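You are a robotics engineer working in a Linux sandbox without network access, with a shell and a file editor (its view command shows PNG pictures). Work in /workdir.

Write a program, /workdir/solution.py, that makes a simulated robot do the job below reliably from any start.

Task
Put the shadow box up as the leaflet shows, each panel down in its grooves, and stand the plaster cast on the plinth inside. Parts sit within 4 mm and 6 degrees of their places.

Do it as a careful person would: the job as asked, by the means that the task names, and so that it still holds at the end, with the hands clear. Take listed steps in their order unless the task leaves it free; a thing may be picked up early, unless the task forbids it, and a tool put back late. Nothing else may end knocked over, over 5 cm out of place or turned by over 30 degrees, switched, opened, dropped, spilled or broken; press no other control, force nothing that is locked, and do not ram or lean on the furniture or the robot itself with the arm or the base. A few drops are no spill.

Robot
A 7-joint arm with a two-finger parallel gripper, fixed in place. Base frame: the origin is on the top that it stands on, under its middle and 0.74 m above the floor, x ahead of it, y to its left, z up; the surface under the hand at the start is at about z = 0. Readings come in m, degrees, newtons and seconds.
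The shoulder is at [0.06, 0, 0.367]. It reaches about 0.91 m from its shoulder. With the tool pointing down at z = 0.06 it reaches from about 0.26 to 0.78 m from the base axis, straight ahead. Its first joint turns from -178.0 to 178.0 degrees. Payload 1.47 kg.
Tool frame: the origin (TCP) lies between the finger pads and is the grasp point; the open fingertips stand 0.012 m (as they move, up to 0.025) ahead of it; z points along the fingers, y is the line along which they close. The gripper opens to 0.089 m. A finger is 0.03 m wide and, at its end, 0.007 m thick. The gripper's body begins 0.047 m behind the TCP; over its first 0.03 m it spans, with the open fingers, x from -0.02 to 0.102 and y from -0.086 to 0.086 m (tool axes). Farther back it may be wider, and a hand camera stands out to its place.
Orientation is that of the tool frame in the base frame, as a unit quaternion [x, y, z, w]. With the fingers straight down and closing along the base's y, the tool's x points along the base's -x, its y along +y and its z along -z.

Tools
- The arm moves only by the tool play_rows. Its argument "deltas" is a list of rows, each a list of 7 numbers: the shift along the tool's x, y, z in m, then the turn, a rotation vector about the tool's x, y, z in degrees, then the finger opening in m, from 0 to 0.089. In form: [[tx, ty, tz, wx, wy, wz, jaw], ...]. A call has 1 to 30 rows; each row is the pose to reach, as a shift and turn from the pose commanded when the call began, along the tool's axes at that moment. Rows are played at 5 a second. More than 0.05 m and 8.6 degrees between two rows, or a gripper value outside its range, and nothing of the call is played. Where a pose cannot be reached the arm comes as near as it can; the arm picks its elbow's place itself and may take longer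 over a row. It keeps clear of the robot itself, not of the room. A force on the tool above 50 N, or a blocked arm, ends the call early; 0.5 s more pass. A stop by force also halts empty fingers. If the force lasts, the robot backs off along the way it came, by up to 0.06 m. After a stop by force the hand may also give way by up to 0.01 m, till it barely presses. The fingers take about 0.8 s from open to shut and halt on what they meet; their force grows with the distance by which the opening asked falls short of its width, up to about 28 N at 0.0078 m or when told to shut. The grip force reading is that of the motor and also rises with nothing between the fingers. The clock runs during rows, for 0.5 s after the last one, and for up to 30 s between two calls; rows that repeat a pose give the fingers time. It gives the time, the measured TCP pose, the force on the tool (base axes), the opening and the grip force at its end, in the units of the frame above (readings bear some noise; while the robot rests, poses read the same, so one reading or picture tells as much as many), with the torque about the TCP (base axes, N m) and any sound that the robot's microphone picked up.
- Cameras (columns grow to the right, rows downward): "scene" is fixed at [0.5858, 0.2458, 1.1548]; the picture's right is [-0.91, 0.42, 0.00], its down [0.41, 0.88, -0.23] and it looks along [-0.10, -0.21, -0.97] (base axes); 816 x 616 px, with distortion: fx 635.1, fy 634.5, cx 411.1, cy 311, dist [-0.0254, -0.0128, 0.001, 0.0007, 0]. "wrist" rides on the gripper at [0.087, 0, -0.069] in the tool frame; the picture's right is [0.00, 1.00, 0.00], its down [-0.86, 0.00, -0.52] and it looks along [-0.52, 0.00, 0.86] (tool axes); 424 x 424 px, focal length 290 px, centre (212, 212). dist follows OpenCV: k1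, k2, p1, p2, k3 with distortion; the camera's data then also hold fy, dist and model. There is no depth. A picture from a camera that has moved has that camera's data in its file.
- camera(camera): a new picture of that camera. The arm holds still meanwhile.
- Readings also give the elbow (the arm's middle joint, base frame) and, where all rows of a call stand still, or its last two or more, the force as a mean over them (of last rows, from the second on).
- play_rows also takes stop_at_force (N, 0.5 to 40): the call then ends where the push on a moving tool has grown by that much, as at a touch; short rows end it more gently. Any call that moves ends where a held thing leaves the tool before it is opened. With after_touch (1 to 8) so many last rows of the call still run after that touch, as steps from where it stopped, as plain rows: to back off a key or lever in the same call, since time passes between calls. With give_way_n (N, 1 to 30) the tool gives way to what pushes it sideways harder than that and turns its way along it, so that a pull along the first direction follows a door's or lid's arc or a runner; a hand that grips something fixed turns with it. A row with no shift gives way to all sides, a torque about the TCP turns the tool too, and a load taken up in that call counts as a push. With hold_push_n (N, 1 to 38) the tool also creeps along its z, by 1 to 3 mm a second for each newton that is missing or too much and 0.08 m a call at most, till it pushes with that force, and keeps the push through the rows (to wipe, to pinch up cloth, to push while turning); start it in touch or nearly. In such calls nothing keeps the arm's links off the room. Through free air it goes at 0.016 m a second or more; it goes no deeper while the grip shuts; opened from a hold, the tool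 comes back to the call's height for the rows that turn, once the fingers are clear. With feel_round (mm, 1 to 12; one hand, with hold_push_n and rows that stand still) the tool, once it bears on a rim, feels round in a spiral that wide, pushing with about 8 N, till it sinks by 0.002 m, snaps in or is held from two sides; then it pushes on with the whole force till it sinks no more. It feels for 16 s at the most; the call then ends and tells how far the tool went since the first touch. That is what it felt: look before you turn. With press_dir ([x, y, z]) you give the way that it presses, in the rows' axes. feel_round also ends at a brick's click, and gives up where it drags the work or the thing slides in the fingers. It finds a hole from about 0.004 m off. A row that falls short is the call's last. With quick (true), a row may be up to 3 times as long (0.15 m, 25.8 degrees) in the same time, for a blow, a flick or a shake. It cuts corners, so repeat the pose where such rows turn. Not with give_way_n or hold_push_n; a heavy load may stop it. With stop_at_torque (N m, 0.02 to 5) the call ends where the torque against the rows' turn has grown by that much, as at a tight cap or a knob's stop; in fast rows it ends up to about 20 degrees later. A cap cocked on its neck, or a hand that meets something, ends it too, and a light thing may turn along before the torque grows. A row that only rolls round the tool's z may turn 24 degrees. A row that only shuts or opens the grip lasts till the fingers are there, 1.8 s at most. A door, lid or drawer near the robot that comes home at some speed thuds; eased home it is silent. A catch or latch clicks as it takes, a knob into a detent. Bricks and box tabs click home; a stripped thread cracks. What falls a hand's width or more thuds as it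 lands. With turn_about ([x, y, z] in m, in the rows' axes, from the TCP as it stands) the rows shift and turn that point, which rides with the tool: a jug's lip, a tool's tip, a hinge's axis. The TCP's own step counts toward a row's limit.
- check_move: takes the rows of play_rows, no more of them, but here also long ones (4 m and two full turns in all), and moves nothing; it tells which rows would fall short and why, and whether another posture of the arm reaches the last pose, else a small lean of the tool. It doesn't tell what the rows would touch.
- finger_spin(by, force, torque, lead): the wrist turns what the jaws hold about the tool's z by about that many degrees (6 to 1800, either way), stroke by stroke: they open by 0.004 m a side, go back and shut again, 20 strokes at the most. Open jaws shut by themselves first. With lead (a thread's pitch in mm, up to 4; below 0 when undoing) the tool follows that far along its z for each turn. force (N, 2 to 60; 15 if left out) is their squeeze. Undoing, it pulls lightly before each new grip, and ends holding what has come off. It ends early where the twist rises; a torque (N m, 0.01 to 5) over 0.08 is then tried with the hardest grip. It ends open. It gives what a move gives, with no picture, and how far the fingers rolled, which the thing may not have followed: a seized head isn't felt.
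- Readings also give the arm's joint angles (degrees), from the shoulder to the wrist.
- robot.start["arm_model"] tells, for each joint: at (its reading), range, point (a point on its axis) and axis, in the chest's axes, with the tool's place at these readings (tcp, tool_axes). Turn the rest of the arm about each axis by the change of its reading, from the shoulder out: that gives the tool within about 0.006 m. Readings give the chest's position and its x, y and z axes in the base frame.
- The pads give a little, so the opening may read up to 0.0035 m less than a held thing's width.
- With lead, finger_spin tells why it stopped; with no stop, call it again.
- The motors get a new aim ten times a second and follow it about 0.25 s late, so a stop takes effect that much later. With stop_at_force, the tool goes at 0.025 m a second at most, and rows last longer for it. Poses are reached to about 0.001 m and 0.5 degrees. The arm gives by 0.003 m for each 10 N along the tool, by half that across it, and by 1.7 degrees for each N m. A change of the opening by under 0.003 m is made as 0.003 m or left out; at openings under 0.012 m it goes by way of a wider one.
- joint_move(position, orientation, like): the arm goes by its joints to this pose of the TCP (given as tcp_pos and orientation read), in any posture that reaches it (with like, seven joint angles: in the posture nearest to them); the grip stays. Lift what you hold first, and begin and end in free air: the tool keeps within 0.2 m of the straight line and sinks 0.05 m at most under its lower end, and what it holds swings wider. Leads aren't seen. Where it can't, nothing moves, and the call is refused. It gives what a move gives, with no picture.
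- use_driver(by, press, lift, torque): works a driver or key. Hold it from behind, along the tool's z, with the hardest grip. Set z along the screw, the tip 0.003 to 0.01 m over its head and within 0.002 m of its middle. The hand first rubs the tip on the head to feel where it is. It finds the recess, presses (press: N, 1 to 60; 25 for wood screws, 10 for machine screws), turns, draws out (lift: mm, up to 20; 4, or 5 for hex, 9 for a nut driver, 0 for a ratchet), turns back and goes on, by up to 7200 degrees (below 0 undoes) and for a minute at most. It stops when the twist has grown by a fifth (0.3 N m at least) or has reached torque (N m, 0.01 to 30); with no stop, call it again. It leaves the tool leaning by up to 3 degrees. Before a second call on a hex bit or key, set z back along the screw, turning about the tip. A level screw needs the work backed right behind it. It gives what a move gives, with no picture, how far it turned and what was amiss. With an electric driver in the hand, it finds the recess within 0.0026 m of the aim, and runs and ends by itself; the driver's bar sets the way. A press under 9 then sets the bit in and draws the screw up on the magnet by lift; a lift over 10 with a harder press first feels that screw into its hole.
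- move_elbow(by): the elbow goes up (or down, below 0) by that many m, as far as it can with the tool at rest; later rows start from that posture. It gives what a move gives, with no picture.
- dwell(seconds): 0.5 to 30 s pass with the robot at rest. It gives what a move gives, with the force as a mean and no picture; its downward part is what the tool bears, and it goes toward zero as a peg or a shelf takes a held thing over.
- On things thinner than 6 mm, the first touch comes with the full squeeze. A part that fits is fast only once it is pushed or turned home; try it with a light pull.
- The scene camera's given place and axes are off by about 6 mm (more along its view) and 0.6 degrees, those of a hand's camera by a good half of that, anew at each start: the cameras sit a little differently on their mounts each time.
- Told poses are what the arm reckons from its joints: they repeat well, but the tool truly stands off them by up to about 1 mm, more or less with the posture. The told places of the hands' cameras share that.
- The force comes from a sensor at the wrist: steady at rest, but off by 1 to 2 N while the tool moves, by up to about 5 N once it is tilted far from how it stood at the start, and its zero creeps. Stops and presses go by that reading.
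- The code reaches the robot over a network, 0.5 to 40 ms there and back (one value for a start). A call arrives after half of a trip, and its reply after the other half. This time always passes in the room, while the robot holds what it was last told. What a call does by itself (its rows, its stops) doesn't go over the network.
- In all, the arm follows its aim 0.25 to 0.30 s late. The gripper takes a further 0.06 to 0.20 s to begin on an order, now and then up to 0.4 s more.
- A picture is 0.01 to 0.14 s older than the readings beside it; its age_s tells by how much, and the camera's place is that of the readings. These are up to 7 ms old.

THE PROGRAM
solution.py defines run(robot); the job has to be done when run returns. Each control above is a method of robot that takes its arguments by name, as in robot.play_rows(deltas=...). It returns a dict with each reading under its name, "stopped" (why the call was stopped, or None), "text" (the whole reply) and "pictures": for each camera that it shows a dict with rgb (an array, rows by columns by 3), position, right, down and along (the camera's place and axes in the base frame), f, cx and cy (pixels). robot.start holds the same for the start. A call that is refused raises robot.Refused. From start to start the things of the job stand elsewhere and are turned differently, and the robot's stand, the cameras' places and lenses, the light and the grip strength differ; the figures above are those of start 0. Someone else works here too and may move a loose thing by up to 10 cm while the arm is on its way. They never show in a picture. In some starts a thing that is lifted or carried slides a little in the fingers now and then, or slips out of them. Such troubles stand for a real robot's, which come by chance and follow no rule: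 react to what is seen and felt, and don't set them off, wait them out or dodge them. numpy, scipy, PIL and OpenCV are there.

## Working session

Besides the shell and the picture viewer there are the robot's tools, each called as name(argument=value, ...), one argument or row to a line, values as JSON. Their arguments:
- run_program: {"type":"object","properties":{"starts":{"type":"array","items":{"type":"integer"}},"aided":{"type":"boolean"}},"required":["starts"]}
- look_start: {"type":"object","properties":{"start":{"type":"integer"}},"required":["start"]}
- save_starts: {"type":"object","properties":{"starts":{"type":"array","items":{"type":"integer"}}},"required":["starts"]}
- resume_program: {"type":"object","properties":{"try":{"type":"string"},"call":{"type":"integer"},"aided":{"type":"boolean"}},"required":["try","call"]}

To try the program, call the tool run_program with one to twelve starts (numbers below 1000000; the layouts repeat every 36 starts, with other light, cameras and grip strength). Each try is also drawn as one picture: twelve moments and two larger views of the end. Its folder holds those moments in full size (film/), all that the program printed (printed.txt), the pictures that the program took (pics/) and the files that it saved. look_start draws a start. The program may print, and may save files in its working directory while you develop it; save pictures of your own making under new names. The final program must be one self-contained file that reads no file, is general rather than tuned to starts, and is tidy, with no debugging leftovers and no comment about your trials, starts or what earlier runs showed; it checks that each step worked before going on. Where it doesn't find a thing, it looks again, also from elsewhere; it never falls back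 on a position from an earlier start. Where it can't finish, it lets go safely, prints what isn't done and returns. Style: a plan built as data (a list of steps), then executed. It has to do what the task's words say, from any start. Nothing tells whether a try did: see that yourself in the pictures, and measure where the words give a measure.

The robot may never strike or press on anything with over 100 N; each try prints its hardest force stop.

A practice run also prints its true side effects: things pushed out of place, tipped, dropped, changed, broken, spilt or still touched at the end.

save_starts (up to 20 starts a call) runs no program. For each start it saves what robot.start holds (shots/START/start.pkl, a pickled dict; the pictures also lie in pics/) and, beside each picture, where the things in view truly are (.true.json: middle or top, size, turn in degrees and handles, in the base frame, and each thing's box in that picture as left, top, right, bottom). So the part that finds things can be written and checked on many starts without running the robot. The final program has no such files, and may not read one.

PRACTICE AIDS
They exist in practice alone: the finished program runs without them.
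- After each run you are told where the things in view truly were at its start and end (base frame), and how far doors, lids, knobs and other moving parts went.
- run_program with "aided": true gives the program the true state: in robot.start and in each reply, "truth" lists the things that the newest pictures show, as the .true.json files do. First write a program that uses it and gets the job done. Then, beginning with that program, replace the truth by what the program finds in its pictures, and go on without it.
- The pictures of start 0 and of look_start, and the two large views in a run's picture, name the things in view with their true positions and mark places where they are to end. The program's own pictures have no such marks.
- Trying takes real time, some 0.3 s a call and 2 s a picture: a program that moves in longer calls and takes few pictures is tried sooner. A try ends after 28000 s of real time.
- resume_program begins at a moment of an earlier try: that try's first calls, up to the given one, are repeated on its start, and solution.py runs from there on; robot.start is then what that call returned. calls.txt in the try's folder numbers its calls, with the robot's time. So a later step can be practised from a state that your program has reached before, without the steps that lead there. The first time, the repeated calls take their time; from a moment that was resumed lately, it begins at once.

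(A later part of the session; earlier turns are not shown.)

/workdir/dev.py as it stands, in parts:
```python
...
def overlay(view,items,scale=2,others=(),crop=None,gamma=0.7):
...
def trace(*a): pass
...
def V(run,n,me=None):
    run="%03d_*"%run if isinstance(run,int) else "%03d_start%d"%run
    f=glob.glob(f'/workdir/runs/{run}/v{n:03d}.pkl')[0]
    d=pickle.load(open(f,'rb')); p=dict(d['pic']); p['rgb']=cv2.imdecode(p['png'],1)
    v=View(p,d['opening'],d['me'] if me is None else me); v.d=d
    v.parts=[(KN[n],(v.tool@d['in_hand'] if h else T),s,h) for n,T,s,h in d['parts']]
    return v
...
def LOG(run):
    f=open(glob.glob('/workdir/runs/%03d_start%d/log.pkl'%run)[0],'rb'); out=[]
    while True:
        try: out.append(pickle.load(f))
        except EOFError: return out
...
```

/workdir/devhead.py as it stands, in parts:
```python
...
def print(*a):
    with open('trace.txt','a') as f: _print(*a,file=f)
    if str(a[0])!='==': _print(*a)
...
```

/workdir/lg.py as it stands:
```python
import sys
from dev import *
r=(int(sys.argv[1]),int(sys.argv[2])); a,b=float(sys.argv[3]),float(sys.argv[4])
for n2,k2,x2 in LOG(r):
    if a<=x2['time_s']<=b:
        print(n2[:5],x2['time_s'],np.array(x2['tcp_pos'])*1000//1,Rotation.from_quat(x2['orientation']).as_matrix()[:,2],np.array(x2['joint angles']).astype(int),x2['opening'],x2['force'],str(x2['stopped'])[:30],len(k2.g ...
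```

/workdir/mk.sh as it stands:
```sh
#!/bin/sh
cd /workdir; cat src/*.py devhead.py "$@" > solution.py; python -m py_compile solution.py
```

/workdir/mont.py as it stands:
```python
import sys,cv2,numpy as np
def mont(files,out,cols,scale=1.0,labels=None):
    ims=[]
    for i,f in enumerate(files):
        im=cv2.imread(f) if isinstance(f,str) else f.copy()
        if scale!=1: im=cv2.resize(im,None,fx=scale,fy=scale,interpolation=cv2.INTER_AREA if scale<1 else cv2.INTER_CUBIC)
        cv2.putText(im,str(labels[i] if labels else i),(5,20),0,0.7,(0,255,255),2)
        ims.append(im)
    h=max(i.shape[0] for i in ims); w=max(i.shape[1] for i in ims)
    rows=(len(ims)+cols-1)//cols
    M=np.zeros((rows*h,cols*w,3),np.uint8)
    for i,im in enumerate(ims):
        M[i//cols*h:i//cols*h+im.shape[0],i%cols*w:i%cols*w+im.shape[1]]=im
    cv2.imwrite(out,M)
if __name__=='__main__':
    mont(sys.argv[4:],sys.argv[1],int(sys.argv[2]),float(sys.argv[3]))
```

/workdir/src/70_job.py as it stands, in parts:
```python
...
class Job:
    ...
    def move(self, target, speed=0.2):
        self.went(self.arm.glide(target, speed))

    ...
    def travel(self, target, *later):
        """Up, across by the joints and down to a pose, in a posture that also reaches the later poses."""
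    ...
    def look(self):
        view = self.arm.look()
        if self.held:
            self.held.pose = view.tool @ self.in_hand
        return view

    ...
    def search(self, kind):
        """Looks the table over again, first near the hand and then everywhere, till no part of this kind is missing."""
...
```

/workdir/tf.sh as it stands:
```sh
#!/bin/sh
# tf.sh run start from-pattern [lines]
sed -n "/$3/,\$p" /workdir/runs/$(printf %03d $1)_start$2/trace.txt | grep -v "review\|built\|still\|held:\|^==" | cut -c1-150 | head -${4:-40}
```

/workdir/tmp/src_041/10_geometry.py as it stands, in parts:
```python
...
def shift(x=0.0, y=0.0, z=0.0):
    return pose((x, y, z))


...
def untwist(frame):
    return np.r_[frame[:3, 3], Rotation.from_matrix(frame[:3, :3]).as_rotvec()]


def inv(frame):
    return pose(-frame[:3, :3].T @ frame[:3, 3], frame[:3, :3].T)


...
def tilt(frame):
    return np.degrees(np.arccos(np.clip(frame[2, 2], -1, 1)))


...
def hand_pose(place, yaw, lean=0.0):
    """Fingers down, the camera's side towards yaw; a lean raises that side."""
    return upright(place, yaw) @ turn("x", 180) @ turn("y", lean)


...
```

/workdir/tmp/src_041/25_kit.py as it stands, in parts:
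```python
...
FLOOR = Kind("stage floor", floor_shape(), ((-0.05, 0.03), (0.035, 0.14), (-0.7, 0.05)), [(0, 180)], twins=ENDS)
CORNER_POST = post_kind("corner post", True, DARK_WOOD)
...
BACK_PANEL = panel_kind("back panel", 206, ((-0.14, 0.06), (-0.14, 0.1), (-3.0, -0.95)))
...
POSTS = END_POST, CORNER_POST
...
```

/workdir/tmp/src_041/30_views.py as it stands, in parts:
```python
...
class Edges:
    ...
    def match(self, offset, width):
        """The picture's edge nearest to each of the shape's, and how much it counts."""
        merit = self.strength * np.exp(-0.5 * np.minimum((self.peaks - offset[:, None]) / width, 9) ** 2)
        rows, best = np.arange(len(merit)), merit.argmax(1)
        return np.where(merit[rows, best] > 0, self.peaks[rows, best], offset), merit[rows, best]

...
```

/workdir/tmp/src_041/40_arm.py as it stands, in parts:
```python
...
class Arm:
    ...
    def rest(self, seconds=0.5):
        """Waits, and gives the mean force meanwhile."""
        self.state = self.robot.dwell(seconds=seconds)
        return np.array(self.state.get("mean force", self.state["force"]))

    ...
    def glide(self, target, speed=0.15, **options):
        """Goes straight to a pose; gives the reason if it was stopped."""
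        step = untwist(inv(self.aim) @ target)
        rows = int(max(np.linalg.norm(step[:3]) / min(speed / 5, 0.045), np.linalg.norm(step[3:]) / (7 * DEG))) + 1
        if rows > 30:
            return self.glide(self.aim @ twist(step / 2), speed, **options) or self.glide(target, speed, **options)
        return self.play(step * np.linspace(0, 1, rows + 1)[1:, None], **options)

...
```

```bash
cd /workdir; export OMP_NUM_THREADS=1 OPENBLAS_NUM_THREADS=1; python - <<'EOF'
from dev import *
import re
last=None
for n,k,x in LOG((42,239)):
    m=re.search(r'hardest press[^\n]*',x['text']); m=m and m.group(0)
    if m!=last: print(x['time_s'],n,m,x['stopped'],x['tcp_pos'],x['joint angles']); last=m
EOF
python lg.py 42 239 422 460 | cut -c1-170;  ./tf.sh 42 239 "t419 v45" 30
```

```text
426.9 play_rows hardest press of base, trunk or arm so far: 82 N stopped in row 7: the arm was blocked (hand on something outside); the commanded pose is now the measured one [0.5084, -0.3127, 0.163] [-99.3, 44.4, 49.1, 125.7, 93.6, 36.9, -166.0]
play_ 423.3 [ 495. -306.  175.] [ 0.93  0.17 -0.32] [-102   40   51  129   93   37 -161] 0.0239 [2.1, 2.8, -1.3] None 1
play_ 424.7 [ 498. -307.  159.] [ 0.93  0.17 -0.32] [-100   43   49  127   93   36 -164] 0.0239 [2.2, 3.0, -2.0] None 4
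play_ 426.9 [ 508. -313.  163.] [ 0.94  0.17 -0.3 ] [ -99   44   49  125   93   36 -166] 0.0239 [2.1, 3.2, -1.9] stopped in row 7: the arm was  7
play_ 428.0 [ 507. -313.  180.] [ 0.94  0.16 -0.3 ] [-100   40   50  127   93   37 -163] 0.0239 [2.3, 3.0, -1.9] None 2
play_ 429.1 [ 494. -303.  186.] [ 0.93  0.16 -0.33] [-102   37   51  130   94   37 -159] 0.0239 [1.9, 3.0, -1.8] None 2
play_ 431.2 [ 492. -303.  173.] [ 0.93  0.16 -0.33] [-102   39   51  129   93   36 -161] 0.0239 [1.9, 3.2, -1.7] None 1
play_ 432.6 [ 494. -305.  157.] [ 0.93  0.16 -0.33] [-100   42   49  128   94   36 -163] 0.0239 [2.4, 2.9, -1.8] None 4
play_ 434.4 [ 502. -310.  160.] [ 0.93  0.16 -0.32] [ -99   43   49  126   94   36 -165] 0.0239 [2.0, 3.1, -1.7] stopped in row 7: the arm was  7
play_ 435.5 [ 500. -310.  178.] [ 0.93  0.16 -0.32] [-100   39   50  128   94   37 -162] 0.0239 [1.9, 3.3, -1.7] None 3
play_ 436.2 [ 494. -303.  186.] [ 0.93  0.16 -0.33] [-102   36   51  130   94   37 -159] 0.0239 [2.1, 3.0, -2.1] None 1
play_ 438.3 [ 495. -303.  174.] [ 0.93  0.16 -0.33] [-101   38   50  129   95   37 -161] 0.0239 [2.1, 2.8, -1.7] None 1
play_ 439.7 [ 495. -304.  156.] [ 0.93  0.16 -0.33] [-100   42   49  128   94   35 -164] 0.0239 [1.8, 3.2, -1.9] None 4
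play_ 441.8 [ 504. -311.  160.] [ 0.94  0.16 -0.31] [ -99   43   48  126   93   36 -165] 0.0239 [2.0, 3.6, -1.6] stopped in row 8: the arm was  8
play_ 443.0 [ 503. -310.  178.] [ 0.93  0.17 -0.32] [-100   40   50  127   94   37 -162] 0.0239 [2.1, 3.0, -1.7] None 3
play_ 443.7 [ 495. -304.  186.] [ 0.93  0.16 -0.34] [-101   36   51  130   94   37 -158] 0.0239 [2.2, 2.9, -1.6] None 1
play_ 446.0 [ 494. -301.  173.] [ 0.93  0.16 -0.34] [-102   39   51  130   94   36 -161] 0.0239 [2.1, 2.8, -1.5] None 1
play_ 447.3 [ 494. -302.  155.] [ 0.93  0.16 -0.34] [-100   42   49  128   94   36 -164] 0.0239 [2.3, 2.9, -1.8] None 4
play_ 449.2 [ 502. -308.  159.] [ 0.93  0.16 -0.32] [ -99   43   49  127   94   36 -165] 0.0239 [2.0, 3.2, -1.7] stopped in row 7: the arm was  7
play_ 450.3 [ 501. -307.  177.] [ 0.93  0.16 -0.32] [-100   39   50  128   94   37 -162] 0.0239 [2.1, 3.5, -1.3] None 3
play_ 451.1 [ 495. -304.  186.] [ 0.93  0.16 -0.33] [-102   36   51  130   94   37 -159] 0.0239 [2.0, 3.2, -1.8] None 1
play_ 453.2 [ 494. -305.  173.] [ 0.93  0.17 -0.33] [-100   39   49  129   93   37 -160] 0.0239 [1.7, 2.9, -1.3] None 1
play_ 454.5 [ 495. -307.  157.] [ 0.93  0.17 -0.33] [-100   42   49  127   93   36 -163] 0.0239 [1.8, 3.0, -1.8] None 4
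play_ 456.3 [ 504. -312.  159.] [ 0.93  0.16 -0.32] [ -99   43   48  126   93   36 -164] 0.0239 [1.9, 2.8, -1.6] stopped in row 7: the arm was  7
play_ 457.2 [ 503. -312.  178.] [ 0.93  0.17 -0.32] [-100   40   50  127   93   37 -161] 0.0239 [1.8, 2.9, -2.2] None 2
  t419 v45 down2: [ 1.23 -1.21 10.34] [1.8, 2.4, -1.4]
  t421 v46 TRUTH: end post [-1.3  -0.1  -3.26] 3
  t421 v46 slid: share 0.84 sup 98 [ 0.76 -0.17 -0.28 -0.48 -3.82 0.07] 43 42
  t425 v46 down: [ 5.68 -2.12 23.09] [2.2, 3.0, -2.0] False
  t427 v46 down: [ 18.85 -12.85  27.39] [2.1, 3.2, -1.9] True
  t429 v47 TRUTH: end post [-0.05 -0.06 -1.1 ] 0
  t429 v47 slid: share 0.85 sup 98 [-0.12 -0.03 0.11 -0.07 -0.02 0.02] 44 44
  t433 v47 down: [ 1.05 -1.01 21.29] [2.4, 2.9, -1.8] False
  t434 v47 down: [10.21 -9.59 24.14] [2.0, 3.1, -1.7] True
  t436 v48 TRUTH: end post [ 0.49  0.41 -0.76] 0
  t436 v48 slid: share 0.85 sup 98 [ 0.03 0.02 -0.04 -0.02 0.01 -0. ] 44 44
  t440 v48 down: [-0.65 -0.06 19.79] [1.8, 3.2, -1.9] False
  t442 v48 down: [ 11.1  -11.62  24.21] [2.0, 3.6, -1.6] True
  t444 v49 TRUTH: end post [ 0.53  0.94 -1.05] 0
  t444 v49 slid: share 0.85 sup 98 [-0.02 0.01 0.01 0.06 -0.01 -0.01] 44 44
  t447 v49 down: [-1.09  0.56 19.29] [2.3, 2.9, -1.8] False
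  t449 v49 down: [ 9.87 -8.8  23.  ] [2.0, 3.2, -1.7] True
  t451 v50 TRUTH: end post [ 0.04  0.35 -1.63] 0
  t451 v50 slid: share 0.84 sup 98 [-0. 0.01 0.01 0.06 -0. 0. ] 43 43
  t454 v50 down: [ 0.36 -0.03 21.44] [1.8, 3.0, -1.8] False
  t456 v50 down: [10.82 -9.42 24.33] [1.9, 2.8, -1.6] True
front right post: the end post doesn't go into its place
  t464 v50 set down: [0.92 1.14 0.12]
  t468 v50 choose: 9.5691 [ 0. 17.32 -20. 90.73 -90.73 52.38] 0.0400 True
  t476 v51 pick: share 0.88 sup 112 [ 0.01 -0.41 -2.9 -0.09 0.02 -0.04]
  t478 v52 pick: share 0.85 sup 217 [-0.05 -0.09 -0.11 -0.21 -0.01 -0.25]
  t483 v52 grip: 0.0239 [0.7, -0.1, 0.0]
  t484 v52 lift: 0.0239 0.4000
  t488 v53 TRUTH: end post [ 0.44 -0.19  1.23] 2
  t488 v53 slid: share 0.85 sup 72 [-1.34 -0.26 1.13 -0.2 1.86 0.17] 33 33
```

```bash
cd /workdir; ./tf.sh 42 239 "== back panel" 56; python lg.py 42 239 620 655 | cut -c1-170
```

```text
  t578 v63 choose: 0.0388 [ 48. 0. -30. 180. 0. 0.] 0.0280 True
  t582 v64 pick: share 0.72 sup 166 [-0.07 -0.16 -0.02 0.27 -0. -0.26]
  t585 v65 pick: share 0.67 sup 345 [ 0.06 -0.02 -0.01 0.03 -0. -0.07]
  t590 v65 grip: 0.0041 [-0.1, 0.6, 0.6]
  t592 v65 lift: 0.0041 1.1000
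  t597 v66 TRUTH: back panel [-1.02  0.4   0.56] 0
  t597 v66 slid: share 0.78 sup 136 [ 1.38 -0.15 2.75 0.11 -0.03 0.13] 52 43
  t597 v66 OFFSET: [ 1.03 -1.95  0.  ]
  t602 v66 down: [  0.01  -0.45 155.78] [-0.3, 0.0, -0.2] False
  t604 v66 down: [ -0.01  -0.31 147.17] [-0.2, 0.4, 1.0] True
  t621 v66 feel: [  1.32   1.69 147.19] [-0.2, -0.3, 7.1] None ; hardest press of base, trunk or arm so far: 82 N; stops so far: 5
  t622 v66 down2: [  0.73   1.42 146.67] [0.0, -0.2, 0.5]
  t624 v67 TRUTH: back panel [-2.83  0.98  1.15] 0
  t624 v67 slid: share 0.75 sup 135 [ 1.09 0.07 0.39 -0.04 -1.34 -0.02] 48 46
  t629 v67 down: [ -1.81   0.76 156.82] [-0.2, 0.1, -0.5] False
  t631 v67 down: [ -3.03   0.17 144.48] [-0.2, 0.2, 2.6] False
  t635 v67 down: [-4.38  0.04 75.86] [1.1, 0.6, 1.5] True
  t638 v68 TRUTH: back panel [ -6.72   0.51 -24.07] 27
  t638 v68 slid: share 0.58 sup 83 [15. 0.2 4. -0.11 -7.85 0.32] 15 -7
  t638 v68 SLID: True [17.83 0.15 3.55 -0.05 -9.04 0.44]
  t638 v68 berth: 1.4920 [399.13 -85.6 149. 0. 0. 0. ] 192
  t646 v68 set down: [ 5.07  1.48 11.06]
  t652 v68 shifted: 0.0000
  t653 v68 LOST: time_s: 652.8; tcp_pos: [0.4424, -0.0847, 0.15]; orientation: [1.0, 0.011, -0.018, 0.001]; force: [-0.6, -0.1, 0.5]; wrist_torque: [0
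back panel: the back panel slipped out of the fingers
  t659 v71 find: back panel 1.4188 [ 321.56 -17.78 128.06 0.19 -44.28 -174.25]
  t659 v71    fit: share 0.92 sup 226 [ 323.47 -15.81 129.88 -0.2 -45.93 -173.97]
  t659 v71 find: white panel 1.0845 [506.51 -32.82 60.88 74.16 65.84 -62.58]
  t659 v71    fit: share 0.21 sup 137 [505.44 -30.01 60.55 75.04 64.88 -60.47]
  t659 v71 choose: 5.5928 [-78. 0. -30. 0. 180. 0.] 0.0280 True
  t692 v72 pick: share 0.81 sup 391 [ 0.3 -0.22 -0.23 -0.03 0.1 -0.05]
  t695 v73 pick: share 0.69 sup 560 [ 0.02 0.08 0.16 -0. 0.06 -0.01]
  t701 v73 grip: 0.0041 [0.3, 0.7, -0.8]
  t702 v73 lift: 0.0041 0.7000
  t706 v74 TRUTH: back panel [-2.07  0.32 -0.55] 0
  t706 v74 slid: share 0.84 sup 100 [ 4.42 0.08 -4.91 0.12 -1.72 -0.02] 44 42
  t710 v74 down: [ -0.18  -0.92 155.39] [-0.5, 0.1, -0.2] False
  t712 v74 down: [ -1.68  -0.61 143.16] [0.1, 0.2, 2.6] False
  t720 v74 down: [ 1.73 -0.56  0.42] [2.4, 0.4, 1.8] True
  t723 v75 pick: share 0.57 sup 120 [ 0. 1.34 -0. -0.09 -0. -0. ]
  t723 v75 choose: 1.2028 [ 10. 0. -30. 180. 0. 0.] 0.0280 True
  t727 v76 pick: share 0.72 sup 126 [-0.1 0.05 -0.01 0.09 0. -0.07]
  t729 v77 pick: share 0.66 sup 268 [ 0.01 0.07 -0.01 0.03 -0. -0. ]
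  t735 v77 grip: 0.0041 [-0.4, 0.3, 0.3]
  t736 v77 lift: 0.0041 1.2000
  t741 v78 TRUTH: side panel [ 5.4  -1.23  2.36] 5
  t741 v78 slid: share 0.86 sup 147 [ 2.46 -0.04 1.45 0.49 4.71 -0.09] 68 65
  t741 v78 WIDER: share 0.46 sup 657 [-0.08 -0.17 -0.01 0. -0. -0.04]
  t741 v78 OFFSET: [-1.85  1.19  0.  ]
  t746 v78 down: [  0.26   0.03 155.34] [-0.2, 0.5, -0.2] False
  t748 v78 down: [  0.26   0.63 141.74] [-0.2, 0.7, -0.1] False
  t753 v78 down: [ 1.52  0.48 41.61] [1.3, 0.0, -1.3] True
  t761 v78 press: 32.2149
red panel: the red panel sticks above its place
  t763 v78 choose: 0.0010 [ 10. 0. -30. 180. 0. 0.] 0.0280 True
  t765 v79 pick: share 0.77 sup 100 [-2.27 -1.65 -0.01 -0.49 -0.02 0.13]
play_ 620.7 [ 429. -169.  287.] [ 0.   -0.01 -1.  ] [  8 -11 -31 134  -7  55 -27] 0.0041 [-0.2, -0.3, 7.1] None 3
play_ 621.7 [ 429. -169.  286.] [-0.   -0.01 -1.  ] [  8 -10 -31 133  -7  55 -27] 0.0041 [0.0, -0.2, 0.5] stopped in row 2: the force on 16
play_ 622.9 [ 428. -168.  315.] [-0.   -0.01 -1.  ] [  8 -13 -30 131  -8  60 -27] 0.0041 [-0.4, 0.1, -0.1] None 3
play_ 624.0 [ 434. -207.  325.] [-0. -0. -1.] [  7  -9 -34 125  -5  62 -34] 0.0041 [0.0, -0.3, 0.0] None 3
play_ 627.3 [ 425. -168.  312.] [ 0.02  0.01 -1.  ] [  7 -14 -30 132  -7  59 -29] 0.0041 [-0.6, 0.1, 0.0] None 3
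play_ 628.6 [ 424. -168.  294.] [ 0.02  0.01 -1.  ] [  7 -13 -31 134  -7  56 -29] 0.0041 [-0.2, 0.1, -0.5] None 4
play_ 630.8 [ 425. -168.  281.] [ 0.  0. -1.] [  7 -11 -31 135  -7  54 -29] 0.0041 [-0.2, 0.2, 2.6] None 8
play_ 634.6 [ 426. -167.  211.] [-0.02 -0.   -1.  ] [  8  -2 -32 139  -2  43 -33] 0.0041 [1.1, 0.6, 1.5] stopped in row 16: the force o 30
play_ 637.1 [ 429. -167.  309.] [-0.01 -0.   -1.  ] [  7 -12 -29 131  -7  60 -28] 0.0041 [-0.4, -0.3, 0.1] None 10
play_ 638.3 [ 438. -207.  324.] [-0.01 -0.   -1.  ] [  6  -7 -33 124  -5  62 -35] 0.0041 [-0.7, 0.1, -0.1] None 3
play_ 643.5 [428. -84. 178.] [-0.03 -0.   -1.  ] [ 10  -1 -23 145  -1  37 -12] 0.0041 [-0.3, 0.0, 0.0] None 13
play_ 646.3 [426. -85. 131.] [-0.04 -0.   -1.  ] [  9   7 -21 146   4  28 -17] 0.0041 [-0.9, -0.2, 1.7] stopped in row 12: the force o 16
play_ 647.7 [426. -85. 131.] [-0.04 -0.   -1.  ] [  9   7 -21 146   4  28 -17] 0.016 [-0.6, -0.3, 0.3] None 2
play_ 648.4 [426. -85. 130.] [-0.04 -0.   -1.  ] [  9   7 -21 146   4  28 -17] 0.016 [-0.2, -0.1, 0.6] None 1
play_ 649.4 [441. -85. 119.] [-0.04 -0.   -1.  ] [  9  11 -20 143   7  27 -18] 0.016 [-0.4, 0.2, 0.5] None 2
play_ 650.1 [441. -85. 119.] [-0.04 -0.   -1.  ] [  9  11 -20 143   7  27 -18] 0.016 [-0.2, 0.2, 0.4] None 1
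play_ 651.5 [441. -85. 119.] [-0.04 -0.   -1.  ] [  9  11 -20 143   7  27 -18] 0.0 [-0.6, 0.1, 0.8] None 2
play_ 652.8 [442. -85. 150.] [-0.04 -0.   -1.  ] [ 10   6 -21 143   3  33 -15] 0.0 [-0.6, -0.1, 0.5] None 4
play_ 654.2 [446. -84. 269.] [-0.03 -0.   -1.  ] [  9  -9 -21 135  -4  54  -9] 0.0888 [-0.4, -0.2, 0.7] None 4
```

```bash
cd /workdir; export OMP_NUM_THREADS=1 OPENBLAS_NUM_THREADS=1; python - <<EOF
from dev import *
ims=[];L=(66,67,68,69,70,71,72,73,74,75,78,79)
for n in L:
    v=V((42,239),n); ims.append(overlay(v,[(k.shape,T) for k,T,s,h in v.parts if k in (BACK_PANEL,CORNER_POST)],scale=1))
mont(ims,'tmp/m.png',4,0.85,L)
EOF
```

```text
(no output)
```

View /workdir/tmp/m.png

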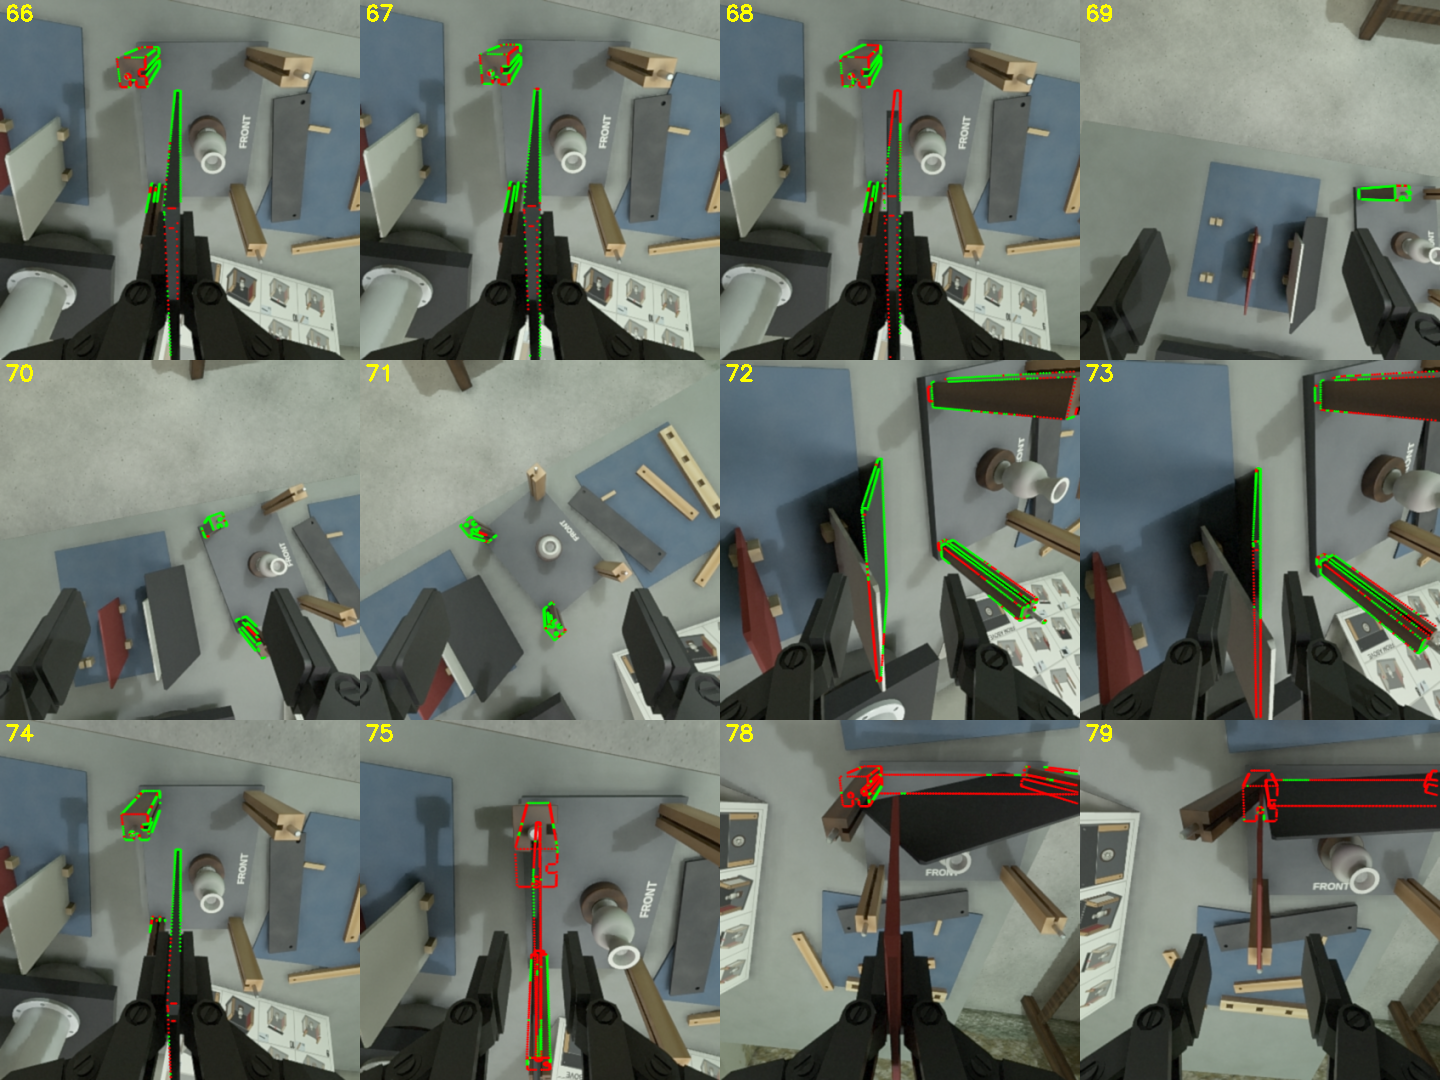

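```bash
cd /workdir; export OMP_NUM_THREADS=1 OPENBLAS_NUM_THREADS=1; cat > t11.py <<'EOF'
from dev import *
import re,collections
rows=collections.defaultdict(list)
for d in sorted(glob.glob('runs/0[3-9]*_start*')):
    r=(int(d[5:8]),int(d.split('start')[1]))
    if r[0] in (38,39) or r[0]<int(sys.argv[1]) or not os.path.exists(d+'/log.pkl'): continue
    L=[x for n,k,x in LOG(r) if 'stop_at_force' in k]; T=np.array([x['time_s'] for x in L]); step=None; grp=[]
    for l in open(d+'/trace.txt'):
        if l.startswith('=='): step=l[3:].strip()
        m=re.match(r'\s+t(\d+) v(\d+) down: \[(.*?)\] \[(.*?)\] (\w+)',l)
        if m:
            f=eval('['+m[4]+']'); c=[x for x in L if abs(x['time_s']-int(m[1]))<0.6 and list(x['force'])==f]
            if not c: continue
            x=c[0]; R=Rotation.from_quat(x['orientation']).as_matrix()
            key=(r,step,int(m[2])); rows[key].append((float(m[3].split()[2]),np.array(f),R.T@np.array(x['wrist_torque']),m[5]))
for kind in ('panel','rail','roof','post'):
    good=[]
    for key,v in rows.items():
        if kind in key[1] and len(v)>=2:
            df=v[1][1]-v[0][1]; dt=v[1][2]-v[0][2]
            if v[1][3]=='False':
                if abs(df[2])>0.9 or np.abs(dt).max()>0.07 or v[-1][0]>3: print(kind,key,v[1][0],df,dt,'end',v[-1][0],v[-1][1]-v[0][1],v[-1][2]-v[0][2])
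                else: good.append(np.r_[v[1][0],df,dt])
    good=np.array(good); print(kind,len(good),good.mean(0),good.std(0))
EOF
python t11.py 30
```

```text
panel ((33, 145), 'white panel', 49) 141.57 [-0.1  0.   0.4] [-0.01 -0.02  0.  ] end 24.89 [-0.7 -0.5  0.9] [ 0.03 -0.01 -0.01]
panel ((33, 147), 'white panel', 49) 141.82 [-0.1  0.  -0.9] [-0.01  0.03  0.  ] end 0.02 [-0.3  0.1  1.3] [ 0.05 -0.09 -0.  ]
panel ((33, 148), 'red panel', 43) 141.23 [-0.1  0.1 -0.1] [-0.02 -0.   -0.01] end 23.7 [-0.4  0.6  1.2] [ 0.03  0.03 -0.  ]
panel ((33, 168), 'white panel', 54) 141.9 [ 0.1 -0.5  0.3] [-0.03 -0.07 -0.  ] end 0.6 [0.6 0.2 1.4] [-0.08  0.02  0.02]
panel ((35, 188), 'back panel', 41) 141.98 [ 0.   0.7 -0.4] [-0.02 -0.11  0.  ] end 0.15 [-0.1 -0.2  0.8] [-0.01 -0.02  0.  ]
panel ((36, 158), 'white panel', 57) 142.06 [ 0.   0.7 -0.2] [-0.05 -0.08  0.  ] end 0.56 [-0.4  0.4  0.7] [-0.03 -0.04 -0.01]
panel ((37, 149), 'back panel', 41) 144.9 [-0.6  0.2  3.1] [-0.01 -0.49 -0.02] end 10.08 [-4.4 -1.2  1.9] [-0.04  0.11 -0.03]
panel ((37, 150), 'red panel', 54) 141.83 [-0.1  0.2  0. ] [ 0.02  0.01 -0.  ] end 4.38 [0.1 0.8 1.1] [-0.02 -0.12 -0.02]
panel ((37, 150), 'white panel', 58) 141.6 [ 0.  -0.1 -0.1] [-0.01  0.01  0.  ] end 16.74 [ 0.3  0.  -0.4] [-0.03  0.1  -0.03]
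panel ((41, 231), 'white panel', 71) 141.86 [ 0.   0.5 -0.3] [ 0.01  0.07 -0.  ] end -0.94 [-0.1  0.8  1.2] [-0.01  0.11  0.  ]
panel ((41, 236), 'back panel', 40) 143.36 [0.4 0.3 2.7] [ 0.06  0.07 -0.01] end 142.76 [0.3 0.2 0. ] [0.01 0.03 0.01]
panel ((41, 236), 'white panel', 53) 142.32 [-0.2  0.4 -0.2] [ 0.04  0.08 -0.  ] end -0.98 [ 0.2 -0.4 -0.4] [-0.01  0.15  0.  ]
panel ((41, 237), 'back panel', 40) 141.64 [ 0.1  0.1 -0.2] [-0.02 -0.    0.01] end 16.34 [0.  0.1 0. ] [-0.01 -0.01  0.01]
panel ((42, 239), 'back panel', 67) 144.48 [0.  0.1 3.1] [-0.02 -0.35  0.01] end 75.86 [1.3 0.5 2. ] [-0.04 -0.15 -0.01]
panel ((42, 239), 'back panel', 74) 143.16 [0.6 0.1 2.8] [-0.02 -0.48 -0.01] end 0.42 [2.9 0.3 2. ] [ 0.04 -0.1  -0.  ]
panel ((42, 239), 'red panel', 78) 141.74 [0.  0.2 0.1] [-0.01 -0.02 -0.01] end 41.61 [ 1.5 -0.5 -1.1] [-0.2   0.    0.22]
panel ((42, 239), 'red panel', 81) 141.64 [-0.5  0.3 -0.7] [-0.06 -0.05  0.  ] end 30.95 [-0.9  0.4 -0.4] [-0.04 -0.1  -0.01]
panel ((42, 239), 'white panel', 89) 142.52 [-0.1  0.   0.2] [-0.02 -0.    0.  ] end 45.69 [-2.2 -0.2 -0.8] [ 0.17  0.02 -0.3 ]
panel ((42, 241), 'back panel', 45) 143.72 [ 0.2 -0.4  3.3] [-0.03 -0.39 -0.01] end 74.01 [ 0.3 -0.6  1.1] [-0.07 -0.16 -0.03]
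panel 75 [141.98   0.02   0.03   0.01   0.     0.    -0.  ] [0.77 0.2  0.18 0.27 0.03 0.03 0.01]
rail ((31, 105), 'right tie rail', 58) 12.88 [-0.2 -0.3  1.5] [-0.03 -0.03  0.02] end -3.71 [ 0.1 -0.1  0.9] [-0.03 -0.02 -0.  ]
rail ((31, 82), 'left tie rail', 59) 12.54 [0.5 0.4 0. ] [ 0.08 -0.02  0.  ] end -0.56 [0.2 0.4 1.4] [ 0.03 -0.05 -0.01]
rail ((33, 145), 'right tie rail', 70) 14.28 [0.5 0.2 3.3] [ 0.02 -0.4   0.01] end 5.26 [0.3 0.1 0.9] [-0.02 -0.02  0.02]
rail ((33, 168), 'left tie rail', 59) 13.4 [0.3 0.1 2.7] [-0.05  0.2   0.02] end -1.7 [ 0.2 -0.1  0.9] [ 0.01  0.09 -0.  ]
rail ((40, 228), 'right tie rail', 57) 14.13 [0.1 0.3 3.9] [-0.05 -0.24  0.01] end 9.02 [-0.2  0.3  1.4] [-0.05  0.1  -0.  ]
rail ((41, 231), 'left tie rail', 76) 11.6 [-0.2  0.7  0.2] [ 0.    0.08 -0.01] end -0.9 [-0.1  0.6  1. ] [-0.02 -0.   -0.  ]
rail 48 [11.97 -0.04 -0.06 -0.05 -0.    0.    0.  ] [0.41 0.18 0.2  0.24 0.03 0.03 0.01]
roof ((33, 168), 'roof shade', 69) 2.09 [-0.2 -0.8 -0.3] [ 0.11 -0.01 -0.  ] end 0.23 [-0.8 -0.5  0.2] [0.09 0.08 0.01]
roof ((40, 227), 'roof shade', 63) 2.26 [ 0.7 -0.2  0.1] [-0.1   0.04  0.  ] end -0.4 [0.1 0.4 0.7] [ 0.01  0.04 -0.  ]
roof ((41, 236), 'roof shade', 74) 1.97 [-0.7  0.1 -0.1] [ 0.02 -0.13  0.01] end -0.24 [-1.1  0.3  1.4] [ 0.04 -0.12  0.01]
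roof 21 [ 1.96 -0.   -0.06 -0.12  0.   -0.01 -0.  ] [0.37 0.2  0.21 0.16 0.03 0.03 0.01]
post ((30, 47), 'back left post', 15) 5.78 [-0.4 -0.3  0. ] [0.1  0.02 0.  ] end 0.18 [-0.8  0.1  0.5] [0.03 0.09 0.  ]
post ((31, 89), 'back left post', 15) 6.34 [-0.9  0.1 -0.3] [-0.06 -0.08 -0.  ] end -0.26 [-1.  -0.2  0.8] [-0.07 -0.09 -0.  ]
post ((33, 147), 'back left post', 15) 5.7 [ 0.1 -0.5  0.1] [-0.08 -0.01 -0.  ] end -0.3 [0.1 0.3 1.2] [-0.09  0.06 -0.  ]
post ((33, 147), 'front left post', 24) 5.73 [ 0.3  0.  -0.2] [-0.08 -0.01 -0.  ] end -0.27 [ 0.2 -0.5  0.4] [-0.1  0.  -0. ]
post ((33, 168), 'back left post', 15) 5.66 [ 0.4 -0.5  0. ] [-0.07 -0.05 -0.  ] end -0.44 [-0.1 -0.1  0.5] [ 0.01 -0.05  0.  ]
post ((36, 160), 'back right post', 20) 5.62 [-0.3  0.1  0.4] [-0.01 -0.11  0.01] end 0.12 [-0.1  0.3  1.1] [ 0.   -0.05 -0.  ]
post ((36, 163), 'front left post', 23) 5.64 [ 0.  -0.7 -0.1] [ 0.05 -0.08  0.  ] end -0.46 [-0.5 -0.3  1.2] [-0.02  0.05  0.01]
post ((36, 166), 'back right post', 19) 5.57 [-0.2  0.1  0.2] [ 0.01 -0.07 -0.01] end -0.43 [0.3 0.1 1.2] [-0.01 -0.04 -0.01]
post ((36, 170), 'front left post', 24) 5.72 [0.5 0.2 0.5] [-0.04 -0.07  0.  ] end -0.38 [0.4 0.3 1.1] [-0.02 -0.09 -0.01]
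post ((40, 222), 'back left post', 15) 5.97 [-0.4 -0.5  0.4] [-0.04  0.08  0.01] end -0.03 [-0.4  0.1  1.6] [-0.03  0.08 -0.01]
post ((40, 222), 'back right post', 19) 6.0 [-0.2 -0.5  0.2] [-0.08 -0.    0.  ] end -0.8 [-0.7  0.1  1.5] [-0.03  0.07  0.01]
post ((40, 222), 'front left post', 24) 6.24 [ 0.3 -0.7 -0.4] [-0.08 -0.03  0.  ] end 0.34 [-0.5 -0.2  0.8] [-0.1   0.11  0.  ]
post ((40, 228), 'back left post', 15) 5.55 [ 0.  -0.1 -0.3] [-0.09 -0.05 -0.01] end -0.15 [0.7 0.5 0.6] [-0.   -0.02 -0.01]
post ((40, 228), 'front right post', 27) 5.46 [0.  0.5 0. ] [ 0.08 -0.01  0.01] end -0.03 [0.4 0.4 0.5] [ 0.07 -0.03 -0.  ]
post ((41, 231), 'back right post', 36) 6.28 [-0.6  1.1  0. ] [ 0.01 -0.21  0.02] end -1.15 [-0.7  1.2  1.5] [-0.06 -0.15  0.07]
post ((41, 234), 'back right post', 19) 6.44 [ 0.1 -0.1 -0.1] [-0.11 -0.03 -0.02] end -1.26 [0.2 0.3 0.6] [-0.07  0.02 -0.01]
post ((41, 236), 'back right post', 19) 6.17 [-0.2  0.2 -0.3] [-0.06  0.09 -0.01] end -0.23 [0.1 0.4 1.6] [ 0.04 -0.02  0.01]
post ((42, 239), 'back left post', 15) 6.35 [1.9 0.  0.4] [-0.23 -0.01 -0.01] end -0.15 [ 0.1 -0.7  1.3] [-0.11  0.05 -0.02]
post ((42, 239), 'back right post', 20) 6.34 [ 0.5  0.3 -0.2] [ 0.01  0.07 -0.01] end 0.64 [-0.1  0.5  1. ] [-0.03  0.   -0.02]
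post ((42, 239), 'front left post', 25) 6.28 [-1.5 -1.   0.8] [-0.24  0.18 -0.03] end -0.22 [-0.9 -0.5  0.9] [-0.19  0.11 -0.02]
post 111 [ 6.06  0.01  0.01 -0.   -0.    0.   -0.  ] [0.31 0.24 0.27 0.25 0.03 0.03 0.01]
```

```bash
cd /workdir; cat > tmp/e9.py <<'EOF'

def run(robot):
    job=Job(robot); arm=job.arm; R=np.random.default_rng(0); arm.look()
    def err(T): return untwist(inv(T)@arm.tool)/_U
    for i in range(8):
        T=hand_pose((R.uniform(.33,.52),R.uniform(-.25,.2),0.33),R.uniform(-100,100))
        job.travel(shift(0.02,0.03,0.02)@T); job.move(T,0.08)
        T=shift(z=-0.019)@T; arm.glide(T,0.025,stop_at_force=5); print('A',err(T))
        if i%2:
            for k in range(2):
                arm.glide(arm.aim@inv(arm.tool)@T,0.025); print('  corr',err(T))
            off=inv(T)@arm.aim
        else:
            arm.rest(1.0); print('  rest',err(T)); off=np.eye(4)
        for dz in (0.005,0.004,0.005):
            T=shift(z=-dz)@T; arm.glide(T@off,0.01,stop_at_force=4); print('  down',err(T))
EOF
./mk.sh tmp/e9.py
```

```text
(no output)
```

run_program(
  starts=[239],
  aided=true,
)

```text
start 239: the program ran to its end; ended at 83 s after 61 calls; force stops 0; side effects: none; picture: runs/043_start239/film.png
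truly, at the start (base frame, m): stage floor middle [0.393, -0.247, 0.014], turned 9.0 degrees; corner post middle [0.475, -0.634, 0.099], turned 90.0 degrees; corner post middle [0.345, -0.634, 0.099], turned 90.0 degrees; end post middle [0.41, -0.634, 0.099], turned 90.0 degrees; end post middle [0.28, -0.634, 0.099], turned 90.0 degrees; back panel middle [0.315, 0.158, 0.083], turned 180.0 degrees; side panel middle [0.315, 0.068, 0.083], turned 180.0 degrees; side panel middle [0.315, -0.022, 0.083], turned 180.0 degrees; tie rail middle [0.365, -0.56, 0.011], turned -163.0 degrees; tie rail middle [0.185, -0.586, 0.01], turned 115.0 degrees; roof shade middle [0.355, -0.44, 0.017], turned 180.0 degrees; turning plinth middle [0.523, -0.045, 0.015], turned -58.0 degrees; plaster cast middle [0.468, 0.075, 0.052], turned 31.0 degrees; leaflet middle [-0.021, -0.445, 0.133], turned 78.0 degrees; parts board middle [0.355, -0.53, 0.011], turned 90.0 degrees
truly, at the end (base frame, m): stage floor middle [0.393, -0.247, 0.014], turned 9.0 degrees; corner post middle [0.475, -0.634, 0.099], turned 90.0 degrees; corner post middle [0.345, -0.634, 0.099], turned 90.0 degrees; end post middle [0.41, -0.634, 0.099], turned 90.0 degrees; end post middle [0.28, -0.634, 0.099], turned 90.0 degrees; back panel middle [0.315, 0.158, 0.083], turned 180.0 degrees; side panel middle [0.315, 0.068, 0.083], turned 180.0 degrees; side panel middle [0.315, -0.022, 0.083], turned 180.0 degrees; tie rail middle [0.365, -0.56, 0.011], turned -163.0 degrees; tie rail middle [0.185, -0.586, 0.01], turned 115.0 degrees; roof shade middle [0.355, -0.44, 0.017], turned 180.0 degrees; turning plinth middle [0.523, -0.045, 0.015], turned -58.0 degrees; plaster cast middle [0.468, 0.075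, 0.052], turned 31.0 degrees; parts board middle [0.355, 0.07, 0.014], turned 90.0 degrees
A [ 0.27 -0.69  0.17  0.24 -0.08  0.14]
  rest [ 0.27 -0.69 -0.13  0.24 -0.08  0.14]
  down [-0.01  0.12 -0.43  0.24 -0.08  0.14]
  down [ 0.18 -0.39 -0.03  0.24 -0.08  0.14]
  down [-0.93 -0.55 -0.03  0.24 -0.08  0.14]
A [-0.02  0.27  0.77  0.24 -0.1   0.09]
  corr [ 0.08  0.25 -0.73 -0.41 -0.05  0.09]
  corr [ 0.1   0.45 -0.63  0.16 -0.01  0.09]
  down [ 0.13 -0.86  0.27  0.08 -0.09  0.09]
  down [ 0.22 -0.17 -0.33  0.08 -0.09  0.09]
  down [ 0.26 -0.68  0.07  0.24 -0.1   0.09]
A [ 0.04 -0.64  0.17 -0.35  0.09  0.12]
  rest [ 0.14 -0.63 -0.23 -0.25  0.21  0.12]
  down [ 0.34 -0.6   0.57 -0.35  0.09  0.12]
  down [ 0.45 -0.68  0.17 -0.35  0.09  0.12]
  down [ 0.43 -0.58 -0.23 -0.25  0.21  0.12]
A [ 0.13  0.04  0.57 -0.07  0.09 -0.12]
  corr [ 0.08 -0.26 -0.73  0.    0.   -0.12]
  corr [-1.22 -0.14  0.37 -0.07  0.09  0.36]
  down [-0.94 -0.29 -0.03 -0.07  0.09  0.36]
  down [-0.84 -0.3   0.07 -0.07  0.09  0.36]
  down [-0.86  0.21 -0.03 -0.07  0.09  0.36]
A [ 0.13  0.42 -0.03  0.06  0.15 -0.12]
  rest [ 0.13  0.42 -0.23 -0.04  0.11 -0.12]
  down [ 0.27  0.57 -0.23 -0.04  0.11 -0.12]
  down [ 0.06  0.21 -0.43  0.06  0.15 -0.12]
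  down [-0.15  0.14  0.17 -0.04  0.11 -0.12]
A [ 0.48 -0.32 -0.03  0.   -0.    0.03]
  corr [-0.7   0.12  0.07 -0.01  0.11  0.03]
  corr [ 0.59 -0.4  -0.03 -0.01  0.11  0.03]
  down [ 0.28 -0.35  0.17  0.   -0.    0.03]
  down [ 0.58 -0.3  -0.33  0.   -0.    0.03]
  down [ 0.56  0.5   0.27  0.   -0.    0.03]
A [-0.02 -0.26  0.27 -0.01 -0.16 -0.04]
  rest [-0.13 -0.35 -0.03  0.08 -0.08 -0.04]
  down [-0.3   0.07 -0.03  0.08 -0.08 -0.04]
  down [-0.11 -0.05 -0.33  0.08 -0.08 -0.04]
  down [-0.13 -0.35 -0.13  0.08 -0.08 -0.04]
A [ 0.14 -0.07  0.57 -0.08 -0.14 -0.11]
  corr [ 0.32  0.03 -0.83 -0.11 -0.03 -0.11]
  corr [ 0.28 -0.11  0.37 -0.11 -0.03 -0.11]
  down [ 0.06 -0.12  0.37 -0.11 -0.03 -0.11]
  down [ 0.24 -0.25  0.27 -0.11 -0.03 -0.11]
  down [-0.07 -0.31  0.67 -0.08 -0.14 -0.11]
```

```bash
cd /workdir; sed -n '/t138 v23/,/t248/p' runs/041_start231/trace.txt | grep "held\|built\|down.*True" | cut -c1-120; export OMP_NUM_THREADS=1 OPENBLAS_NUM_THREADS=1; python - <<EOF
from dev import *
ims=[]
for r,n in (((41,231),22),((41,231),24),((41,231),36),((42,239),34),((42,239),35),((42,239),42)):
    v=V(r,n); ims.append(overlay(v,[(k.shape,T) for k,T,s,h in v.parts if h or k is FLOOR or (k in POSTS and tilt(T)>40)],scale=1))
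mont(ims,'tmp/m.png',3)
EOF
```

```text
  t141 v24 held: share 0.88 sup 85 [ 1.69 0.42 -0.96 0.12 0.08 -0.1 ]
  t141 v24 built: share 0.93 sup 69 [-0.12 3.4 -0.01 0. -0. -0.02]
  t146 v24 down: [-0.66 -0.39 11.56] [-0.8, 0.9, 0.6] True
  t148 v25 held: share 0.81 sup 88 [-2.18 -0.22 -0.01 -0.14 0.5 0.08]
  t148 v25 built: share 0.93 sup 69 [-0.04 3.1 -0.01 0. -0. -0.23]
  t153 v25 down: [-0.39 -0.86 12.58] [-0.3, 0.4, 0.6] True
  t155 v26 held: share 0.91 sup 87 [ 3.31 0.01 0.03 0.01 -1.2 0.03]
  t155 v26 built: share 0.92 sup 68 [-0.19 2.87 -0.01 0. -0. -0.17]
  t160 v26 down: [-0.23 -0.42 12.57] [-0.4, 0.6, 0.7] True
  t162 v27 held: share 0.87 sup 85 [ 3.3 0.26 -0.03 0.12 -1.01 -0.08]
  t162 v27 built: share 0.93 sup 69 [ 0.08 2.73 -0.01 0. 0. 0.09]
  t168 v27 down: [-0.67 -0.04 11.59] [-0.6, 0.8, 0.6] True
  t169 v28 held: share 0.83 sup 88 [-2.09 -0.29 0.01 -0.06 0.47 0.19]
  t169 v28 built: share 0.92 sup 68 [ 0.09 3.07 -0.01 0. -0. -0.17]
  t175 v28 down: [-0.19 -0.57 12.76] [-0.4, 0.6, 0.7] True
  t177 v29 held: share 0.91 sup 87 [ 2.9 0.03 0.02 0.05 -1.01 0.04]
  t177 v29 built: share 0.93 sup 69 [ 0.09 3.17 -0.01 0. -0. -0.09]
  t182 v29 down: [-0.57 -0.71 12.69] [-0.5, 0.7, 0.5] True
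  t184 v30 held: share 0.85 sup 85 [ 3.03 0.22 -0.03 0.11 -0.9 -0.08]
  t184 v30 built: share 0.91 sup 69 [-0.26 3.36 -0.01 0. -0. -0.22]
  t189 v30 down: [-0.17  0.26 11.74] [-0.6, 0.9, 1.0] True
  t191 v31 held: share 0.79 sup 86 [-2.68 -0.22 -0.01 -0.01 0.71 0.16]
  t191 v31 built: share 0.91 sup 69 [-0.3 2.98 -0.01 0. -0. -0.05]
  t196 v31 down: [-0.32 -0.37 12.79] [-0.4, 0.9, 0.5] True
  t198 v32 held: share 0.91 sup 87 [ 2.77 0. 0.02 -0.03 -0.95 -0.01]
  t198 v32 built: share 0.91 sup 68 [ 0.81 3.08 -0.01 0. -0. -0.05]
  t203 v32 down: [-0.09 -0.45 12.53] [-0.2, 0.9, 0.8] True
  t231 v35 held: share 0.87 sup 86 [ 2.02 0.24 -1.48 -0.2 0.05 0.21]
  t231 v35 built: share 0.93 sup 69 [-0.04 3.29 -0.01 0. -0. -0.01]
  t236 v35 down: [ 0.41  0.17 11.42] [-0.5, 1.0, 0.8] True
  t238 v36 held: share 0.82 sup 87 [-1.51 -0.15 0.01 -0.05 0.48 0.06]
  t238 v36 built: share 0.92 sup 68 [-0.03 2.54 -0.01 0. -0. -0.04]
  t245 v36 down: [-0.43  1.12 -1.15] [-1.0, 2.0, 1.0] True
```

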